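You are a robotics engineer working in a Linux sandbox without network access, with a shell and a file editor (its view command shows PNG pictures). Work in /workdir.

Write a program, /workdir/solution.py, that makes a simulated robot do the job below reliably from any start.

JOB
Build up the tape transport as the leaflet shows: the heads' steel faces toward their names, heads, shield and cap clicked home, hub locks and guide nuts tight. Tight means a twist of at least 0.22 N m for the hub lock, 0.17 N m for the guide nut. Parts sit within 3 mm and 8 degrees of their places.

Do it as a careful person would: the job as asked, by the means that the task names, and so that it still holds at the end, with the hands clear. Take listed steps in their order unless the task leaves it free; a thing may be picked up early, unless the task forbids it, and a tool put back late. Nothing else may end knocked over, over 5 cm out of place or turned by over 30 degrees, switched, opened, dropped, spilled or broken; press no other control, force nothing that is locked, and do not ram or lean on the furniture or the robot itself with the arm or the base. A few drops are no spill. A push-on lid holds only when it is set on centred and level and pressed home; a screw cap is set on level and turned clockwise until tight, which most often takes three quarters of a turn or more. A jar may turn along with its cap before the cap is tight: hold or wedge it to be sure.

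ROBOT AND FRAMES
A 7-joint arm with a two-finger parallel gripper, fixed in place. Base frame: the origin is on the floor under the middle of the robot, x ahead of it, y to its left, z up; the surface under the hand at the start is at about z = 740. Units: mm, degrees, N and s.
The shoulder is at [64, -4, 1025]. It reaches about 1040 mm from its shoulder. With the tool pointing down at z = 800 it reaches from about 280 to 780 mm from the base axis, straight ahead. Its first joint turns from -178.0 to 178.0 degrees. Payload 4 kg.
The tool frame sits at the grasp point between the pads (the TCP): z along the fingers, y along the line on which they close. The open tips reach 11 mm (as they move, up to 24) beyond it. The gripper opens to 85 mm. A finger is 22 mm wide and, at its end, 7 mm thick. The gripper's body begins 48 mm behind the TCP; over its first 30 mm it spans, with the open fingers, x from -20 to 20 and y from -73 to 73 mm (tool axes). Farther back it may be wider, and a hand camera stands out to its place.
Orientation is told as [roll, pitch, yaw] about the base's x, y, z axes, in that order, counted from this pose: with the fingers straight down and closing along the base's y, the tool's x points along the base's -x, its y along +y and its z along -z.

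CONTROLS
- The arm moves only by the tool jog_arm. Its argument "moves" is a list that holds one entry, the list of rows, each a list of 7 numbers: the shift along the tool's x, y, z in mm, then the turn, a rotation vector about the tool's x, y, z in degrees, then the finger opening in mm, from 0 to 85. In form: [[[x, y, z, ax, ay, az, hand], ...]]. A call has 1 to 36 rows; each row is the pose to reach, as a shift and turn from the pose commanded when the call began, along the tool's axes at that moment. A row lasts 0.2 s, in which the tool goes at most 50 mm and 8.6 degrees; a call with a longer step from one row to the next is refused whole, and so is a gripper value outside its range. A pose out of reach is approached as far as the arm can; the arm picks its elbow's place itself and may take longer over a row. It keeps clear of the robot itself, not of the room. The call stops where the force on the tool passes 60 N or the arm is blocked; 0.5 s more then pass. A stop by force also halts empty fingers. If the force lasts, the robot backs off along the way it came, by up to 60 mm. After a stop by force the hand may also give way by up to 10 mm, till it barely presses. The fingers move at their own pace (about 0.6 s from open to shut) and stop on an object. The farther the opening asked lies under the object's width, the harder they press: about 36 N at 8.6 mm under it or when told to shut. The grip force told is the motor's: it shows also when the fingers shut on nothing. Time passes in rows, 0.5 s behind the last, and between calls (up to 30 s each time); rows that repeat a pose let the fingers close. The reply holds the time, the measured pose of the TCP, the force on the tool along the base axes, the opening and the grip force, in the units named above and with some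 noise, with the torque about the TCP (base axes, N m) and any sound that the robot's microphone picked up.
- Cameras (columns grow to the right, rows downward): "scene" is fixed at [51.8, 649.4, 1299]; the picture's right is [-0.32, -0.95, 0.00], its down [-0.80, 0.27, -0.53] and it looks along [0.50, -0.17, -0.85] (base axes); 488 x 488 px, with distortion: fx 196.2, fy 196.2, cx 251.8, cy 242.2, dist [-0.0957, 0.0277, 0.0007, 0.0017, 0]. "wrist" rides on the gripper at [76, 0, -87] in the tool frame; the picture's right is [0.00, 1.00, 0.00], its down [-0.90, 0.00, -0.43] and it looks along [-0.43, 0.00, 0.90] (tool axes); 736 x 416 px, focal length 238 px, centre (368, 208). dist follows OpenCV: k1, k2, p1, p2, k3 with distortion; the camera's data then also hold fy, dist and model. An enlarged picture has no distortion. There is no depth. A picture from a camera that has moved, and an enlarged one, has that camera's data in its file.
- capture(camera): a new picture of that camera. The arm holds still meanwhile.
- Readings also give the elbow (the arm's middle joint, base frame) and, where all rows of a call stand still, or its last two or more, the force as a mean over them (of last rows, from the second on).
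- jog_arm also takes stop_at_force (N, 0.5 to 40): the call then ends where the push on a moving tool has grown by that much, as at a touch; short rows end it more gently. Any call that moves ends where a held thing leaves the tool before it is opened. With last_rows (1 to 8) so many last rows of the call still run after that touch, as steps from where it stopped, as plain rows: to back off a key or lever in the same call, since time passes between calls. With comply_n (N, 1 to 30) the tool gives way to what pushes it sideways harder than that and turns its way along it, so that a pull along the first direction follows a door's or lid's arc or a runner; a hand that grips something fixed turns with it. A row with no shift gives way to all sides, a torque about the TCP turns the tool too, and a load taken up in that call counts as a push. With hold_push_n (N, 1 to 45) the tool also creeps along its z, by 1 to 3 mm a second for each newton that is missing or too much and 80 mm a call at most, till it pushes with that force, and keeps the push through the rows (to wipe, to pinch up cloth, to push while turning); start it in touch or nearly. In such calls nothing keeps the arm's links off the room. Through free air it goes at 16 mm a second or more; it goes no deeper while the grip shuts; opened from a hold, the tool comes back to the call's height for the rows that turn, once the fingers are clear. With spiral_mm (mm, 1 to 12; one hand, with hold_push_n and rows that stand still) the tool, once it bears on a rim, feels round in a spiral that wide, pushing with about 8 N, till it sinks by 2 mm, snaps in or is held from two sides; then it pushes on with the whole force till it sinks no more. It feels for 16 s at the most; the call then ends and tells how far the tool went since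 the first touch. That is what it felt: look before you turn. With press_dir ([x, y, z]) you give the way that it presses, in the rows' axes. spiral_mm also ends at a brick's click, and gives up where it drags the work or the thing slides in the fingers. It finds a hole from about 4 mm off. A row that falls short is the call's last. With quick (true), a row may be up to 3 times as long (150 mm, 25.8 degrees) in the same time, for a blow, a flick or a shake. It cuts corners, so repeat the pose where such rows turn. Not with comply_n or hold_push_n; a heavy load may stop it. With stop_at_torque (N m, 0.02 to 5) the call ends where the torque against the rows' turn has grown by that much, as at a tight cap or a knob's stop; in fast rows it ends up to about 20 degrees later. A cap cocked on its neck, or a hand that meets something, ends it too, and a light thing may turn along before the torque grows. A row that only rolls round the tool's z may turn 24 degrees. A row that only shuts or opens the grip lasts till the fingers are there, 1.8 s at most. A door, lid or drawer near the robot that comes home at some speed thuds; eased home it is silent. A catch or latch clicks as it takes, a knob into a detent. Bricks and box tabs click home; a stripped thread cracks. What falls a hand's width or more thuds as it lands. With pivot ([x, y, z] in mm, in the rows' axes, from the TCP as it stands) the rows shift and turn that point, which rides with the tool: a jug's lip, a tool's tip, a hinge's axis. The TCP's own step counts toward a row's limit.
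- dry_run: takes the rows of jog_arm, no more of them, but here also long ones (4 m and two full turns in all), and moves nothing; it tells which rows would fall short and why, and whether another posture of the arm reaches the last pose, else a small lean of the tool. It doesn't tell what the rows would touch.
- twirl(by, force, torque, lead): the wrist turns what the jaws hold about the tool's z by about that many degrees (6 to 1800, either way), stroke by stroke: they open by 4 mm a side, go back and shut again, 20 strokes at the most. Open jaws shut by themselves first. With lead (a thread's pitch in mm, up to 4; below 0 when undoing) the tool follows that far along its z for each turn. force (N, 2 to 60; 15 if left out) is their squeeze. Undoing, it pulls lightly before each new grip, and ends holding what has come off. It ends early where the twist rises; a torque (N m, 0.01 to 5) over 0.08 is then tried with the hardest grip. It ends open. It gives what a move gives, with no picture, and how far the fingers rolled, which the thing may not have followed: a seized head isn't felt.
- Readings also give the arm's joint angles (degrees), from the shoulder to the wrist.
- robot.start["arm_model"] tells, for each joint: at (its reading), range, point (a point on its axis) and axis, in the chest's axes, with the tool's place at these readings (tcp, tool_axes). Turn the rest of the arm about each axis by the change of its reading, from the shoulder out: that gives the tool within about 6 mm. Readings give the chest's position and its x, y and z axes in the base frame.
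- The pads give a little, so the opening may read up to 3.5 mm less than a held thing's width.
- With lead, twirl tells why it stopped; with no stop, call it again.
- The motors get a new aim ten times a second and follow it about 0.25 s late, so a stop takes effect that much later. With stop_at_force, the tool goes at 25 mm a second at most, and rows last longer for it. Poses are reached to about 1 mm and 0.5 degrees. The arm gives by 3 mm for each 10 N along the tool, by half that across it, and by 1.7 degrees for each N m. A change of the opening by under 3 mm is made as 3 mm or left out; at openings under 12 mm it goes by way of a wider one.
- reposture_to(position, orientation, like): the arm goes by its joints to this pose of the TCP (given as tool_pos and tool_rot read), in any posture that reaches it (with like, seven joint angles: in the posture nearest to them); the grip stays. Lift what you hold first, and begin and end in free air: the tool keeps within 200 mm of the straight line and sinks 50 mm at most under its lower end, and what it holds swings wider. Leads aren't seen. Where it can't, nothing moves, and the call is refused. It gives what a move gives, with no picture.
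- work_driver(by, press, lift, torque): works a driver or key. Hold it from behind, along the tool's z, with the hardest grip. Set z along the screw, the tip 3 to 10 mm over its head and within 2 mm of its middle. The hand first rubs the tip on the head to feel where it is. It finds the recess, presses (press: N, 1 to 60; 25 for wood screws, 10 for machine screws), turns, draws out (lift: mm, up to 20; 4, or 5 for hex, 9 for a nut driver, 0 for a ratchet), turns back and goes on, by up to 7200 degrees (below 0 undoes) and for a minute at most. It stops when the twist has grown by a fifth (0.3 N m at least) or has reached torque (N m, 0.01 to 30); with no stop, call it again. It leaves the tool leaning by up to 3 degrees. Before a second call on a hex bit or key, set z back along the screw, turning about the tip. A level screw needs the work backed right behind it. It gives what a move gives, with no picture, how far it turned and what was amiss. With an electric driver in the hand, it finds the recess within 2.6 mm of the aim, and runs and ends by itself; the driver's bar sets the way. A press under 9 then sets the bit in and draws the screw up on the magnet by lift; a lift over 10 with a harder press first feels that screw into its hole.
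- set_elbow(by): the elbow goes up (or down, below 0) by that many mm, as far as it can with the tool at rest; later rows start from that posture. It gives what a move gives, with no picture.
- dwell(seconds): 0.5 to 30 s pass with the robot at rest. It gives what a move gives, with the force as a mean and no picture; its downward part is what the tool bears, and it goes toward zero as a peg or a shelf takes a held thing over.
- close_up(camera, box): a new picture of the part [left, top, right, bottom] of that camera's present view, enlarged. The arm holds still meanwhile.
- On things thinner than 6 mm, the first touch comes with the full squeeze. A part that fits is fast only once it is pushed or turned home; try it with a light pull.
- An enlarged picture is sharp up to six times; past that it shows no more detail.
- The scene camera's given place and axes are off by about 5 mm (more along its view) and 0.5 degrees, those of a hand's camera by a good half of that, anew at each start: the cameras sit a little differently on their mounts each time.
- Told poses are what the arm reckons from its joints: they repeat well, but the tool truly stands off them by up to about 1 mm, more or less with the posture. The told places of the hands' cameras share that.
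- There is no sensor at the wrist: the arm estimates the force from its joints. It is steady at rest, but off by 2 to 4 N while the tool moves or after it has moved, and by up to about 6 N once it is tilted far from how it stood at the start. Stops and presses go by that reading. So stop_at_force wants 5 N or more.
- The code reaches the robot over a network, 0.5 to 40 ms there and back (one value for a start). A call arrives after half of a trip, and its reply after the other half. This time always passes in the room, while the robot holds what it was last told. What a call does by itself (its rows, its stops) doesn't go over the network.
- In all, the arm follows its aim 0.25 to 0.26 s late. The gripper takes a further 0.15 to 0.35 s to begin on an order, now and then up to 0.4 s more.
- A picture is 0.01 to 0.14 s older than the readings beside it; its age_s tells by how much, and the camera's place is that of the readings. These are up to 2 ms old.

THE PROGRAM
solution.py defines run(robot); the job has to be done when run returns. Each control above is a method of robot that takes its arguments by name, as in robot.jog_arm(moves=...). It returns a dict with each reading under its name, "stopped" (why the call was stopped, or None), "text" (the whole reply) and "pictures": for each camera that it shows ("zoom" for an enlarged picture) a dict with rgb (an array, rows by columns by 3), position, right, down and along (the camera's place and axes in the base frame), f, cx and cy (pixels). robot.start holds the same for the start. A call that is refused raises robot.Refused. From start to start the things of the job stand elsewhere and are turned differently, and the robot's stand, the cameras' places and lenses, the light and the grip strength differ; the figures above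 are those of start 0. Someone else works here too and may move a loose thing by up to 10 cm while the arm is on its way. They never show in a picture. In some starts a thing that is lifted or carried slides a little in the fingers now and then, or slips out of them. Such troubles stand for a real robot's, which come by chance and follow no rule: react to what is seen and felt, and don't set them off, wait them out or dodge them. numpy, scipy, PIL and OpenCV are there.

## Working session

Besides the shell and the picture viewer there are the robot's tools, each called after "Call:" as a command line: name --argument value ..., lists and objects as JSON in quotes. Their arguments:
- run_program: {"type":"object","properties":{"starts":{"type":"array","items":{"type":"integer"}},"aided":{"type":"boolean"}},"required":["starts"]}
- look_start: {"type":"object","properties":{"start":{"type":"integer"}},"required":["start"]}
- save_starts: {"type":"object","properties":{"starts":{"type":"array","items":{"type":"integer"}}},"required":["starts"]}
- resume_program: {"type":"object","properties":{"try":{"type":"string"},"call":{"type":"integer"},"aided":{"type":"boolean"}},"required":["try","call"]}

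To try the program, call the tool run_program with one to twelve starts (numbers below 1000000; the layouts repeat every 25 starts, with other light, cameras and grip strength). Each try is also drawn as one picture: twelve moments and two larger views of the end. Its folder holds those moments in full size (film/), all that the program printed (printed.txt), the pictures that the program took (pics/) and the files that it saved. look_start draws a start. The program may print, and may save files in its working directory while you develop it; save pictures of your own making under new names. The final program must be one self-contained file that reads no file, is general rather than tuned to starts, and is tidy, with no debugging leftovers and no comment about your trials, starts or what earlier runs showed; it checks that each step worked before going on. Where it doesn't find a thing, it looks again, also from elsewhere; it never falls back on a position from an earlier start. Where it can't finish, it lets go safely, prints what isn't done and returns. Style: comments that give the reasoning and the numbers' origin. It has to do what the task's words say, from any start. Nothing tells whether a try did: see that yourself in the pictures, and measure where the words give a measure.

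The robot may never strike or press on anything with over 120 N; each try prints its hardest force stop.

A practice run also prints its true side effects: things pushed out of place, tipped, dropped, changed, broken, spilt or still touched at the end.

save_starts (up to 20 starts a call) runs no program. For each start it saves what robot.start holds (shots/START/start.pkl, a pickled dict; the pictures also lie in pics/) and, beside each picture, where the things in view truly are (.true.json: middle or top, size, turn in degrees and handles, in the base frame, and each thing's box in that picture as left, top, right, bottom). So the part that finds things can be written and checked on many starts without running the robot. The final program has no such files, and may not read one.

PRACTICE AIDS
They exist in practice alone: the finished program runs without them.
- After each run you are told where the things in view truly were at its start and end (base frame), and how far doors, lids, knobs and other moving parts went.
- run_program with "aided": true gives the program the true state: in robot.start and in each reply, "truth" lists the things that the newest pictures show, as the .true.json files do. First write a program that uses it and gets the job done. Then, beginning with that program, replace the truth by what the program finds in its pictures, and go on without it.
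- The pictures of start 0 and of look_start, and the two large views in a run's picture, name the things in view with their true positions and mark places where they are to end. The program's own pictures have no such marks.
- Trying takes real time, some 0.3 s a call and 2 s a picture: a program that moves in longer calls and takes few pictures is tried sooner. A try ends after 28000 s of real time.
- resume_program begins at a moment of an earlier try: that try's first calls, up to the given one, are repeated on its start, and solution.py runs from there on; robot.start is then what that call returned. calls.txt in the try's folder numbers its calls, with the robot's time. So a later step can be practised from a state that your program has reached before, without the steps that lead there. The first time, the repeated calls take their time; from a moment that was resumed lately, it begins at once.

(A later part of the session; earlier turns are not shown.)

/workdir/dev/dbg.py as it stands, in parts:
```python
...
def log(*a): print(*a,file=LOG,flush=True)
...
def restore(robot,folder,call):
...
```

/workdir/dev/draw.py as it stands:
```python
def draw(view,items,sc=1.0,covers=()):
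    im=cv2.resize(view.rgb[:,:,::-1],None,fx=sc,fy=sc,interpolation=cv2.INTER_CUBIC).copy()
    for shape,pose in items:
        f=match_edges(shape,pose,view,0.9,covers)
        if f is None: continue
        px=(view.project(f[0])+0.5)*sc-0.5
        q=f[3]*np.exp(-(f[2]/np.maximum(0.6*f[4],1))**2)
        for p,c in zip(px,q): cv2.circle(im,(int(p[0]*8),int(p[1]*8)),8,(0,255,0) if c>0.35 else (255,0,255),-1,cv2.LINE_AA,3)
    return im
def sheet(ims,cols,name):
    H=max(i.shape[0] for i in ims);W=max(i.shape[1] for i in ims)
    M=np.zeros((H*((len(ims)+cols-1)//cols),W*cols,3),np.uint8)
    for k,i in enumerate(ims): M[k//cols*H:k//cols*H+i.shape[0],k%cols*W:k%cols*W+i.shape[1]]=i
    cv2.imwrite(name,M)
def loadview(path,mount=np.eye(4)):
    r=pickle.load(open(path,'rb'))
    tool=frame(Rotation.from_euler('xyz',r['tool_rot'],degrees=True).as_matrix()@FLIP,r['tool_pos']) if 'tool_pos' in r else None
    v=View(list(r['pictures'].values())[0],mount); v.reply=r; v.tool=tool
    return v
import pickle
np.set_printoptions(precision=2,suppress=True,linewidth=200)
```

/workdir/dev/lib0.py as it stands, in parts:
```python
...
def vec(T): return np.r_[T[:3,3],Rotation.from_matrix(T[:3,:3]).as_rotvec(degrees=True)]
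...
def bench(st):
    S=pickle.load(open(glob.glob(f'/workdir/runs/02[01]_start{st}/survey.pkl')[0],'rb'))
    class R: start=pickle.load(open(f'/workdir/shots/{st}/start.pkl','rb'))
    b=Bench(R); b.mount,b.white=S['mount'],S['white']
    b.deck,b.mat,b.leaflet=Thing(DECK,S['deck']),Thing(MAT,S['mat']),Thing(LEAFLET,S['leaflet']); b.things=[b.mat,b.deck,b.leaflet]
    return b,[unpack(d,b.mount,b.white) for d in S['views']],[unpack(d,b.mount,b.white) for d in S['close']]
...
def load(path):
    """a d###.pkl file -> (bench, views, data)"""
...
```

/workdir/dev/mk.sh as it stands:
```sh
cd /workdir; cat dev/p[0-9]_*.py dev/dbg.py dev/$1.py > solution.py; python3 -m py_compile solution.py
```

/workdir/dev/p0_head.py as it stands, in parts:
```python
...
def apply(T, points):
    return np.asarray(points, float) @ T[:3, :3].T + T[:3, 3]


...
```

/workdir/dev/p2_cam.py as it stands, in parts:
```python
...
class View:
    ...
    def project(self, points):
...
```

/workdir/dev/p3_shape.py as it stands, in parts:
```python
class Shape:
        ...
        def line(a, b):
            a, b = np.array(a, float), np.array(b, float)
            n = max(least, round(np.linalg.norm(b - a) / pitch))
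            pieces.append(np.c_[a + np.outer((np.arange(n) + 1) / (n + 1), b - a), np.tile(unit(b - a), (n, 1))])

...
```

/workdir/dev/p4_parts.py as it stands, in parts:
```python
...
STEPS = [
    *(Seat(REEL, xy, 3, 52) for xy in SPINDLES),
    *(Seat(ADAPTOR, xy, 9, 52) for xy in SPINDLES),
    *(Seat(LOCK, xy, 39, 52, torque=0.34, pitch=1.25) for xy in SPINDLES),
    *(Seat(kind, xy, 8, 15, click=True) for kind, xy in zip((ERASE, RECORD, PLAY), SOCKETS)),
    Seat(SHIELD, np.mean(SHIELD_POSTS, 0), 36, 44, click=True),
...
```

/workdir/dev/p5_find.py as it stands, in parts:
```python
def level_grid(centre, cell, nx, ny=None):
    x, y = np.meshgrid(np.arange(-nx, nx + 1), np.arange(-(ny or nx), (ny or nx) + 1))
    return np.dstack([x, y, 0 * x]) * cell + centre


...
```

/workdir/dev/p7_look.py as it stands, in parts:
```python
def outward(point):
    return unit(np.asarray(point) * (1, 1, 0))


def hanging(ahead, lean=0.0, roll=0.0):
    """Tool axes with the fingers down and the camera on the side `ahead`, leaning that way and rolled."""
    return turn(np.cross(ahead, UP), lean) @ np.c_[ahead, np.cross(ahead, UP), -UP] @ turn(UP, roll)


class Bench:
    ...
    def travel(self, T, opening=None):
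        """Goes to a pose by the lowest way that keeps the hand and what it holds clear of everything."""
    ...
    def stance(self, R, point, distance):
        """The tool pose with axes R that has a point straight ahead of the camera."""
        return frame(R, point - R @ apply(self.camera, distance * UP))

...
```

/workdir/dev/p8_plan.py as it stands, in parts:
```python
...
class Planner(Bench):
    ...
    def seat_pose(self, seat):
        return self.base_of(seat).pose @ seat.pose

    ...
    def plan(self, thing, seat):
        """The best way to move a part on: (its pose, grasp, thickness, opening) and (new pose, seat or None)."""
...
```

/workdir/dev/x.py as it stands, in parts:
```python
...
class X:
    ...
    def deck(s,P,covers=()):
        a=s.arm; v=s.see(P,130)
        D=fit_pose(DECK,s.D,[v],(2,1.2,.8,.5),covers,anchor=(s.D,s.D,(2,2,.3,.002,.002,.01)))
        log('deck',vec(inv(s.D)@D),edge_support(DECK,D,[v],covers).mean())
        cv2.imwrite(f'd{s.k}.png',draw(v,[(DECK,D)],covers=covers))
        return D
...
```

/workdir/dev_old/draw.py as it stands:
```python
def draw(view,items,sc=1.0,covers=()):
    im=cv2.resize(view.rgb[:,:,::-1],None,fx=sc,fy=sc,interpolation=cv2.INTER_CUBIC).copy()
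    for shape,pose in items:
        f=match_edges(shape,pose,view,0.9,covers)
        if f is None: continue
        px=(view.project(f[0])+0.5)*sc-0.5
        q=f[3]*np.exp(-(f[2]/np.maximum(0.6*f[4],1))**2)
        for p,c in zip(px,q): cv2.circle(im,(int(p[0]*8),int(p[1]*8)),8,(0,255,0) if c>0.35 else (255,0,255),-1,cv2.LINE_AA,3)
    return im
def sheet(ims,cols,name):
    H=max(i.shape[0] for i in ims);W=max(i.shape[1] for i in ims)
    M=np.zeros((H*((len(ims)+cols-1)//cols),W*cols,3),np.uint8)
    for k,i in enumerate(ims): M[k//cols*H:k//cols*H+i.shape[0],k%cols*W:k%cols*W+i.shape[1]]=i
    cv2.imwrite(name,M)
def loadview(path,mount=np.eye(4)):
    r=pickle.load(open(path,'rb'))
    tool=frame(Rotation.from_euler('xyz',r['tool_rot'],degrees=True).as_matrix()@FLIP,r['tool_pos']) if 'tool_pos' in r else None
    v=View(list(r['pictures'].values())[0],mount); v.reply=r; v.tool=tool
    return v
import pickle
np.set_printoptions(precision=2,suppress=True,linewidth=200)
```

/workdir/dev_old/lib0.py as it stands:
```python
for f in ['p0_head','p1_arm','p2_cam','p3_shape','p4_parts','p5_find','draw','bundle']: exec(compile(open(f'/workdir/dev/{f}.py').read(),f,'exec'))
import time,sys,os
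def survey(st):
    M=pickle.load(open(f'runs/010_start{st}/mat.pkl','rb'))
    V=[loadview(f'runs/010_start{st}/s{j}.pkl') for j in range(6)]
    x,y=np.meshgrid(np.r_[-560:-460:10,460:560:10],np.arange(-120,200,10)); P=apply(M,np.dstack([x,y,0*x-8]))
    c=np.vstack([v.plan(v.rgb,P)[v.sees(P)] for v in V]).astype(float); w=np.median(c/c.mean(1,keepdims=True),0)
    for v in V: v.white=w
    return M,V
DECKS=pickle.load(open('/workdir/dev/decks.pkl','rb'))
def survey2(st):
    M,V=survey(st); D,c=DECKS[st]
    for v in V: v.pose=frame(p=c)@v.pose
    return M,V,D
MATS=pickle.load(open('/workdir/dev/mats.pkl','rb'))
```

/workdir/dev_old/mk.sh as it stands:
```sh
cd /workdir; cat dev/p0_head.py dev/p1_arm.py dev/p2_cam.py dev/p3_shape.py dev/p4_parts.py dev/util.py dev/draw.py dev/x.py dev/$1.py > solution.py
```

```bash
cd /workdir; grep -rn "spiral" dev/*.py dev_old/*.py | cut -c1-260 | head; grep -rh -i "spiral\|felt" runs/*/log.txt runs/*/printed.txt 2>/dev/null | cut -c1-500 | head -8
cp -r dev /workdir/dev_ctx4
cat > dev/e8.py <<'EOF'
def run(robot):
    b=restore(robot,'030_start13',563) if os.path.exists('/workdir/runs/030_start13/state563.pkl') else None
    for seat in (STEPS[-1],STEPS[9],STEPS[-3]):
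        p=b.seat_pose(seat)[:3,3]
        b.travel(b.stance(hanging(outward(p),30,0),p,170),85)
        r=robot.close_up(camera='wrist',box=[318,180,418,236])
        log(seat.kind.name,p,[(t['name'],t['centre'],t['size'],t['tilt'],t['foot_top_z']) for t in r['truth'] ] if isinstance(r['truth'],list) else r['truth'])
    log(r.keys())
EOF
ls runs/030_start13/state*; sh dev/mk.sh e8
```

```text
dev/e2.py:9:    held,where=x.put('lock',held,(100,66),52,39,spiral=False)
dev/x.py:58:    def put(s,kind,held,xy,tip,z,off=(0,0),roll=0,force=8,covers=(),spiral=True):
dev/x.py:67:        if spiral and where()[2]>max(tip-2,z+3):
dev/x.py:68:            a.follow([a.aim]*4,hold_push_n=8,spiral_mm=4); s.say('spiral'); log('  at',where())
dev_old/e2.py:9:    held,where=x.put('lock',held,(100,66),52,39,spiral=False)
dev_old/x.py:58:    def put(s,kind,held,xy,tip,z,off=(0,0),roll=0,force=8,covers=(),spiral=True):
dev_old/x.py:67:        if spiral and where()[2]>max(tip-2,z+3):
dev_old/x.py:68:            a.follow([a.aim]*4,hold_push_n=8,spiral_mm=4); s.say('spiral'); log('  at',where())
spiral t 29.1 pos [543.3 387.2 858.6] F [-0.7, -1.0, 1.6] [-0.59, -0.34, 3.59] T [0.2, -0.05, 0.2] w 30.8 34.9 | the tool went since the first touch: [-2.1, -0.6, -13.1] / stopped in row 4: it sank and bears again, or is held from two sides; the commanded pose is now the measured one
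runs/030_start13/state204.pkl
runs/030_start13/state226.pkl
runs/030_start13/state268.pkl
runs/030_start13/state297.pkl
runs/030_start13/state324.pkl
runs/030_start13/state350.pkl
runs/030_start13/state372.pkl
runs/030_start13/state396.pkl
runs/030_start13/state418.pkl
runs/030_start13/state442.pkl
runs/030_start13/state469.pkl
runs/030_start13/state512.pkl
runs/030_start13/state538.pkl
runs/030_start13/state563.pkl
```

Call:
resume_program --try "runs/030_start13" --call 563 --aided true

```text
start 13: the program ran to its end; ended at 1615 s after 9 calls; force stops 1, the hardest at 68 N; side effects: none; picture: runs/031_start13/film.png
truly, at the start (base frame, mm): transport deck middle [520.0, 366.0, 794.0], turned -42.0 degrees; reel table middle [382.0, 587.0, 758.0], turned -45.0 degrees; hub adaptor middle [308.0, 688.0, 763.0], turned -102.0 degrees; guide flange middle [307.0, 467.0, 752.0], turned -150.0 degrees; guide flange middle [272.0, 579.0, 752.0], turned -71.0 degrees; guide sleeve middle [133.0, 598.0, 756.0], turned 152.0 degrees; reel table middle [794.0, 265.0, 758.0], turned 43.0 degrees; hub adaptor middle [825.0, 144.0, 763.0], turned -45.0 degrees; guide flange middle [657.0, 127.0, 752.0], turned -174.0 degrees; guide flange middle [914.0, 63.0, 744.0], turned 56.0 degrees; guide sleeve middle [891.0, 178.0, 752.0], turned 137.0 degrees; pinch roller middle [761.0, -24.0, 755.0], turned -178.0 degrees; hub lock middle [113.0, 553.0, 756.0], turned -58.0 degrees; guide nut middle [199.0, 647.0, 754.0], turned -165.0 degrees; hub lock middle [736.0, 177.0, 756.0], turned -15.0 degrees; guide nut middle [822.0, -40.0, 746.0], turned -16.0 degrees
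truly, at the end (base frame, mm): transport deck middle [521.0, 366.0, 794.0], turned -42.0 degrees; reel table middle [491.0, 482.0, 801.0], turned -57.0 degrees; hub adaptor middle [491.0, 481.0, 812.0], turned -129.0 degrees; guide flange middle [378.0, 427.0, 796.0], turned 154.0 degrees; guide flange middle [378.0, 427.0, 820.0], turned -97.0 degrees; guide sleeve middle [378.0, 428.0, 808.0], turned 119.0 degrees; reel table middle [640.0, 348.0, 801.0], turned 46.0 degrees; hub adaptor middle [640.0, 348.0, 812.0], turned -28.0 degrees; guide flange middle [598.0, 230.0, 820.0], turned 180.0 degrees; guide sleeve middle [598.0, 230.0, 808.0], turned -150.0 degrees; pinch roller middle [762.0, -23.0, 754.0], turned 178.0 degrees; hub lock middle [491.0, 482.0, 835.0], turned -111.0 degrees; guide nut middle [377.0, 428.0, 830.0], turned 152.0 degrees; hub lock middle [639.0, 348.0, 835.0], turned -8.0 degrees; guide nut middle [641.0, 72.0, 754.0], turned -32.0 degrees; head shield middle [490.0, 346.0, 833.0], turned -38.0 degrees
```

```bash
cd /workdir; d=$(ls -d runs/* | tail -1); cut -c1-1500 $d/log.txt
```

```text
cap [518.73 240.99 809.3 ] [('transport deck', [521.0, 366.0, 794.0], [360.0, 250.0, 92.0], 0, [748.0, 840.0]), ('reel table', [491.0, 482.0, 801.0], [90.0, 90.0, 20.0], 0, [791.0, 811.0]), ('hub adaptor', [491.0, 481.0, 812.0], [76.0, 76.0, 30.0], 0, [797.0, 827.0]), ('guide flange', [378.0, 427.0, 796.0], [32.0, 32.0, 8.0], 0, [792.0, 800.0]), ('guide flange', [378.0, 427.0, 820.0], [32.0, 32.0, 8.0], 0, [816.0, 824.0]), ('guide sleeve', [378.0, 428.0, 808.0], [21.0, 20.0, 16.0], 0, [800.0, 816.0]), ('reel table', [640.0, 348.0, 801.0], [90.0, 90.0, 20.0], 0, [791.0, 811.0]), ('hub adaptor', [640.0, 348.0, 812.0], [76.0, 76.0, 30.0], 0, [797.0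, 827.0]), ('guide flange', [598.0, 229.0, 796.0], [32.0, 32.0, 8.0], 0, [792.0, 800.0]), ('guide flange', [598.0, 230.0, 820.0], [32.0, 32.0, 8.0], 0, [816.0, 824.0]), ('guide sleeve', [598.0, 230.0, 808.0], [21.0, 20.0, 16.0], 0, [800.0, 816.0]), ('pinch roller', [762.0, -23.0, 754.0], [36.0, 35.0, 16.0], 24, [737.0, 772.0]), ('hub lock', [491.0, 482.0, 835.0], [32.0, 30.0, 16.0], 0, [827.0, 843.0]), ('guide nut', [377.0, 428.0, 830.0], [25.0, 24.0, 13.0], 0, [824.0, 837.0]), ('hub lock', [639.0, 348.0, 835.0], [32.0, 30.0, 16.0], 0, [827.0, 843.0]), ('black erase head', [462.0, 378.0, 803.0], [20.0, 24.0, 29.0], 0, [789.0, 818.0])]
shield [493.32 350.18 824.07] [('transport deck', [521.0, 366.0, 794.0], [360.0, 250.0, 92.0], 0, [748.0, 840.0]), ('reel table', [491.0, 482.0, 801.0], [90.0, 90.0, 20.0], 0, [791.0, 811.0]), ('hub adaptor', [491.0, 481.0, 812.0], [76.0, 76.0, 30.0], 0, [797.0, 827.0]), ('guide flange', [378.0, 427.0, 796.0], [32.0, 32.0, 8.0], 0, [792.0, 800.0]), ('guide flange', [378.0, 427.0, 820.0], [32.0, 32.0, 8.0], 0, [816.0, 824.0]), ('guide sleeve', [378.0, 428.0, 808.0], [21.0, 20.0, 16.0], 0, [800.0, 816.0]), ('reel table', [640.0, 348.0, 801.0], [90.0, 90.0, 20.0], 0, [791.0, 811.0]), ('hub adaptor', [640.0, 348.0, 812.0], [76.0, 76.0, 30.0], 0, [797.0, 827.0]), ('guide flange', [598.0, 229.0, 796.0], [32.0, 32.0, 8.0], 0, [792.0, 800.0]), ('guide flange', [598.0, 230.0, 820.0], [32.0, 32.0, 8.0], 0, [816.0, 824.0]), ('guide sleeve', [598.0, 230.0, 808.0], [21.0, 20.0, 16.0], 0, [800.0, 816.0]), ('pinch roller', [762.0, -23.0, 754.0], [36.0, 35.0, 16.0], 24, [737.0, 772.0]), ('hub lock', [491.0, 482.0, 835.0], [32.0, 30.0, 16.0], 0, [827.0, 843.0]), ('guide nut', [377.0, 428.0, 830.0], [25.0, 24.0, 13.0], 0, [824.0, 837.0]), ('hub lock', [639.0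, 348.0, 835.0], [32.0, 30.0, 16.0], 0, [827.0, 843.0]), ('black erase head', [462.0, 378.0, 803.0], [20.0, 24.0, 29.0], 0, [789.0, 818.0])]
guide nut [597.23 229.49 824.21] [('transport deck', [521.0, 366.0, 794.0], [360.0, 250.0, 92.0], 0, [748.0, 840.0]), ('reel table', [491.0, 482.0, 801.0], [90.0, 90.0, 20.0], 0, [791.0, 811.0]), ('hub adaptor', [491.0, 481.0, 812.0], [76.0, 76.0, 30.0], 0, [797.0, 827.0]), ('guide flange', [378.0, 427.0, 796.0], [32.0, 32.0, 8.0], 0, [792.0, 800.0]), ('guide flange', [378.0, 427.0, 820.0], [32.0, 32.0, 8.0], 0, [816.0, 824.0]), ('guide sleeve', [378.0, 428.0, 808.0], [21.0, 20.0, 16.0], 0, [800.0, 816.0]), ('reel table', [640.0, 348.0, 801.0], [90.0, 90.0, 20.0], 0, [791.0, 811.0]), ('hub adaptor', [640.0, 348.0, 812.0], [76.0, 76.0, 30.0], 0, [797.0, 827.0]), ('guide flange', [598.0, 229.0, 796.0], [32.0, 32.0, 8.0], 0, [792.0, 800.0]), ('guide flange', [598.0, 230.0, 820.0], [32.0, 32.0, 8.0], 0, [816.0, 824.0]), ('guide sleeve', [598.0, 230.0, 808.0], [21.0, 20.0, 16.0], 0, [800.0, 816.0]), ('pinch roller', [762.0, -23.0, 754.0], [36.0, 35.0, 16.0], 24, [737.0, 772.0]), ('hub lock', [491.0, 482.0, 835.0], [32.0, 30.0, 16.0], 0, [827.0, 843.0]), ('guide nut', [377.0, 428.0, 830.0], [25.0, 24.0, 13.0], 0, [824.0, 837.0]), ('hub lock', [639.0, 348.0, 835.0], [32.0, 30.0, 16.0], 0, [827.0, 843.0]), ('black erase head', [462.0, 378.0, 803.0], [20.0, 24.0, 29.0], 0, [789.0, 818.0])]
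dict_keys(['stopped', 'text', '7.36 times; it has an f, cx and cy of its own', 'truth', 'pictures'])
```

```bash
cd /workdir; ls runs/030_start13 | grep -v "^d0"; cat dev/m.py; python3 dev/m.py view/a.png 1 0.9 runs/030_start13/d021_hold.jpg runs/030_start13/d023_verify.jpg runs/030_start13/d075_verify.jpg; diff <(head -563 runs/030_start13/calls.txt) <(head -563 runs/031_start13/calls.txt) | head
```

```text
calls.txt
film
film.png
log.txt
pics
printed.txt
solution.py
start.pkl
state204.pkl
state226.pkl
state268.pkl
state297.pkl
state324.pkl
state350.pkl
state372.pkl
state396.pkl
state418.pkl
state442.pkl
state469.pkl
state512.pkl
state538.pkl
state563.pkl
import sys,cv2,numpy as np
# usage: m.py out cols scale files...
out,cols,sc=sys.argv[1],int(sys.argv[2]),float(sys.argv[3])
ims=[]
for f in sys.argv[4:]:
    im=cv2.imread(f)
    if im is None: print('missing',f); continue
    im=cv2.resize(im,None,fx=sc,fy=sc,interpolation=cv2.INTER_AREA if sc<1 else cv2.INTER_CUBIC)
    cv2.putText(im,f.split('/')[-1][:-4],(3,14),0,0.5,(0,255,255),1)
    ims.append(im)
H=max(i.shape[0] for i in ims);W=max(i.shape[1] for i in ims)
rows=(len(ims)+cols-1)//cols
M=np.zeros((H*rows,W*cols,3),np.uint8)
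for k,i in enumerate(ims): M[k//cols*H:k//cols*H+i.shape[0],k%cols*W:k%cols*W+i.shape[1]]=i
cv2.imwrite(out,M)
219,563c219,563
< 219 620.2 s jog_arm
< 220 624.7 s jog_arm
< 221 627.0 s jog_arm
< 222 628.3 s jog_arm
< 223 630.8 s jog_arm
< 224 630.9 s close_up
< 225 635.7 s jog_arm
< 226 635.7 s close_up
< 227 639.8 s jog_arm
```

View /workdir/view/a.png

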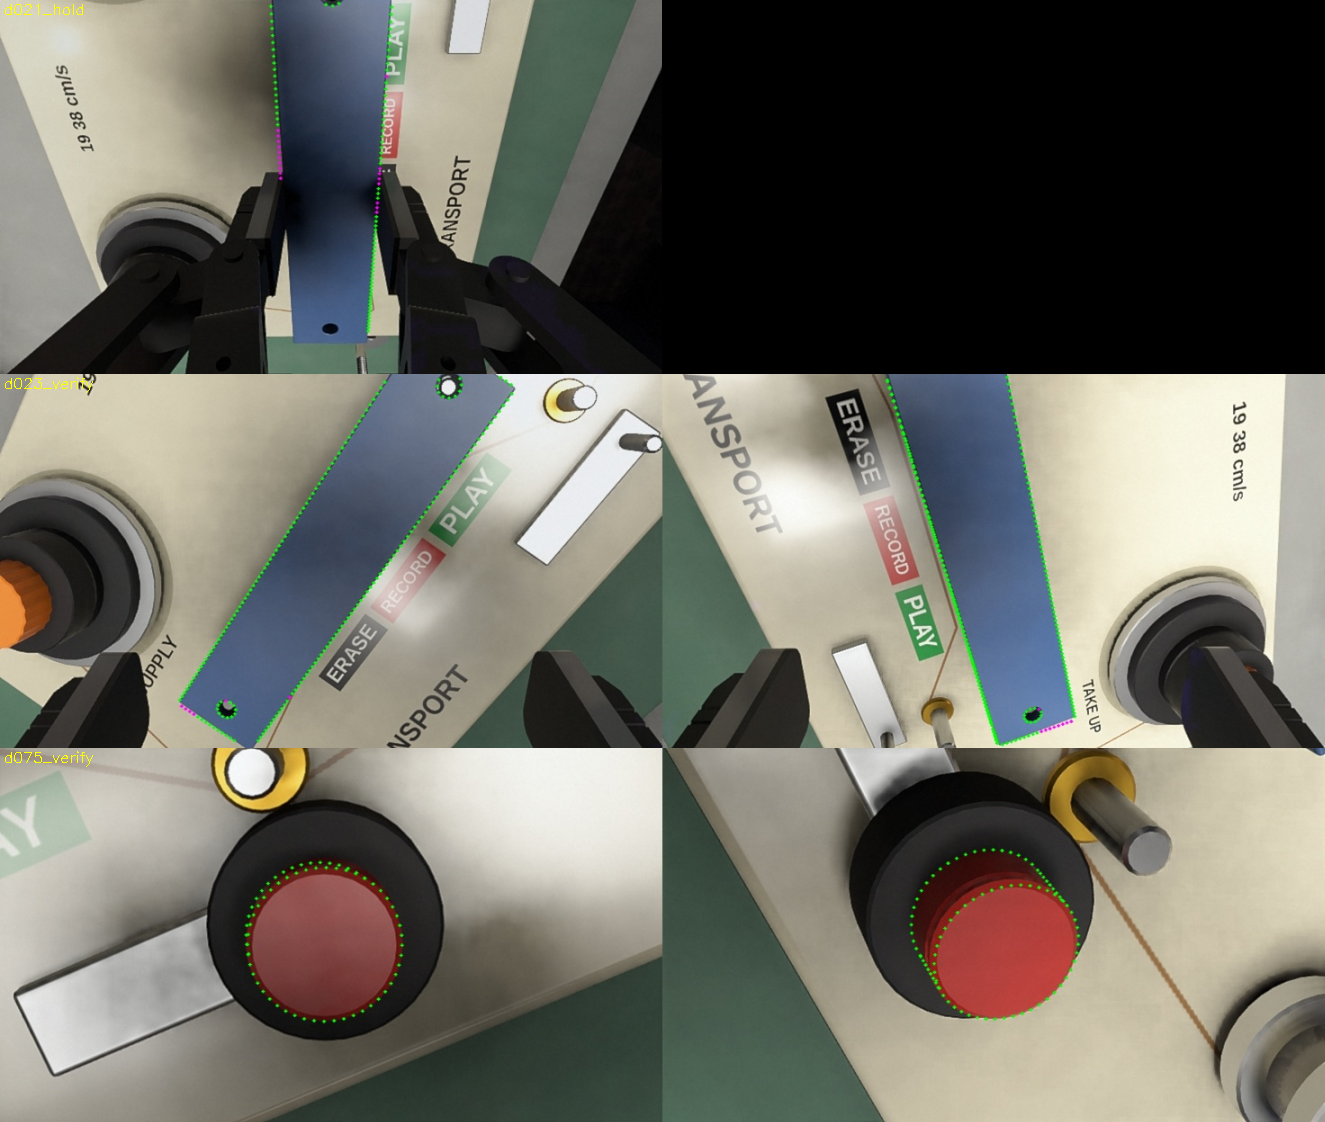

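```bash
cd /workdir; cat > /tmp/a.py <<'EOF'
exec(open('/workdir/dev/lib0.py').read())
b,V,D=load('runs/030_start13/d022_locate.pkl')
ims=[]
for v in V:
    im=v.rgb[:,:,::-1].copy()
    tool=b.arm.pose
    for z in (-48,-55,-62):
        p=v.project(apply(tool,[(20,-20,z),(20,20,z)])).astype(int); cv2.line(im,tuple(map(int,p[0])),tuple(map(int,p[1])),(0,255,255),1)
    ims.append(im)
cv2.imwrite('view/a.png',np.hstack(ims))
EOF
python3 /tmp/a.py
```

```text
(no output)
```

View /workdir/view/a.png

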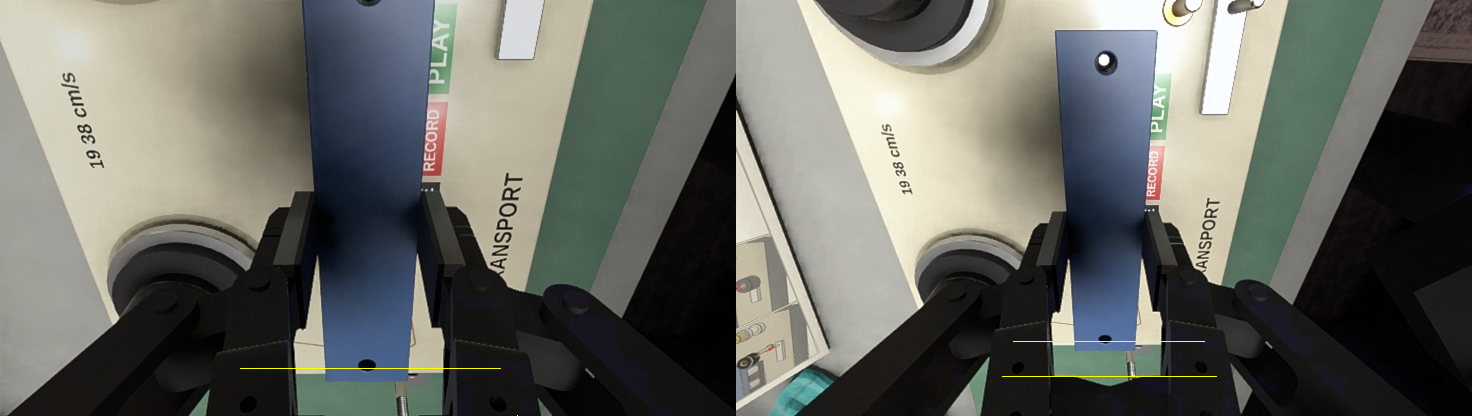

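```bash
cd /workdir; cat > /tmp/a.py <<'EOF'
exec(open('/workdir/dev/lib0.py').read())
ims=[]
for st in (0,2,5,7,9,12,13,16,19):
    b,V,C=bench(st)
    grid=apply(b.deck.pose,level_grid((0,-50,0),0.6,170,70))[::-1]
    v=C[0]; ims.append(v.plan(v.rgb,grid)[:,:,::-1])
    print(st,vec(b.deck.pose), [round(np.hypot(*apply(b.deck.pose,s.pose[:3,3])[:2])) for s in (STEPS[0],STEPS[1],STEPS[10],STEPS[11],STEPS[-1])])
cv2.imwrite('view/a.png',np.vstack([np.hstack(ims[i:i+3]) for i in (0,3,6)]))
EOF
python3 /tmp/a.py
```

```text
0 [389.37 374.21 788.42  -0.07   0.06 -45.02] [613, 616, 509, 515, 455]
2 [435.5  341.75 783.96  -0.54   1.27  44.51] [450, 650, 417, 707, 651]
5 [ 453.02  343.37  785.3    -1.41   -0.71 -127.57] [683, 498, 704, 413, 470]
7 [425.43 411.64 786.26   0.04   0.01 -44.97] [664, 667, 559, 564, 506]
9 [423.88 417.15 789.     0.05   0.    53.27] [488, 688, 462, 749, 695]
12 [527.68  82.1  783.91   2.24   0.19 178.25] [626, 426, 689, 405, 483]
13 [520.22 365.33 787.83  -0.21   0.09 -42.01] [687, 727, 570, 639, 571]
16 [424.61 339.29 788.3    0.01  -0.06 -45.06] [608, 627, 498, 532, 468]
19 [459.77 375.76 788.67   0.03  -0.05 -45.01] [658, 676, 548, 579, 517]
```

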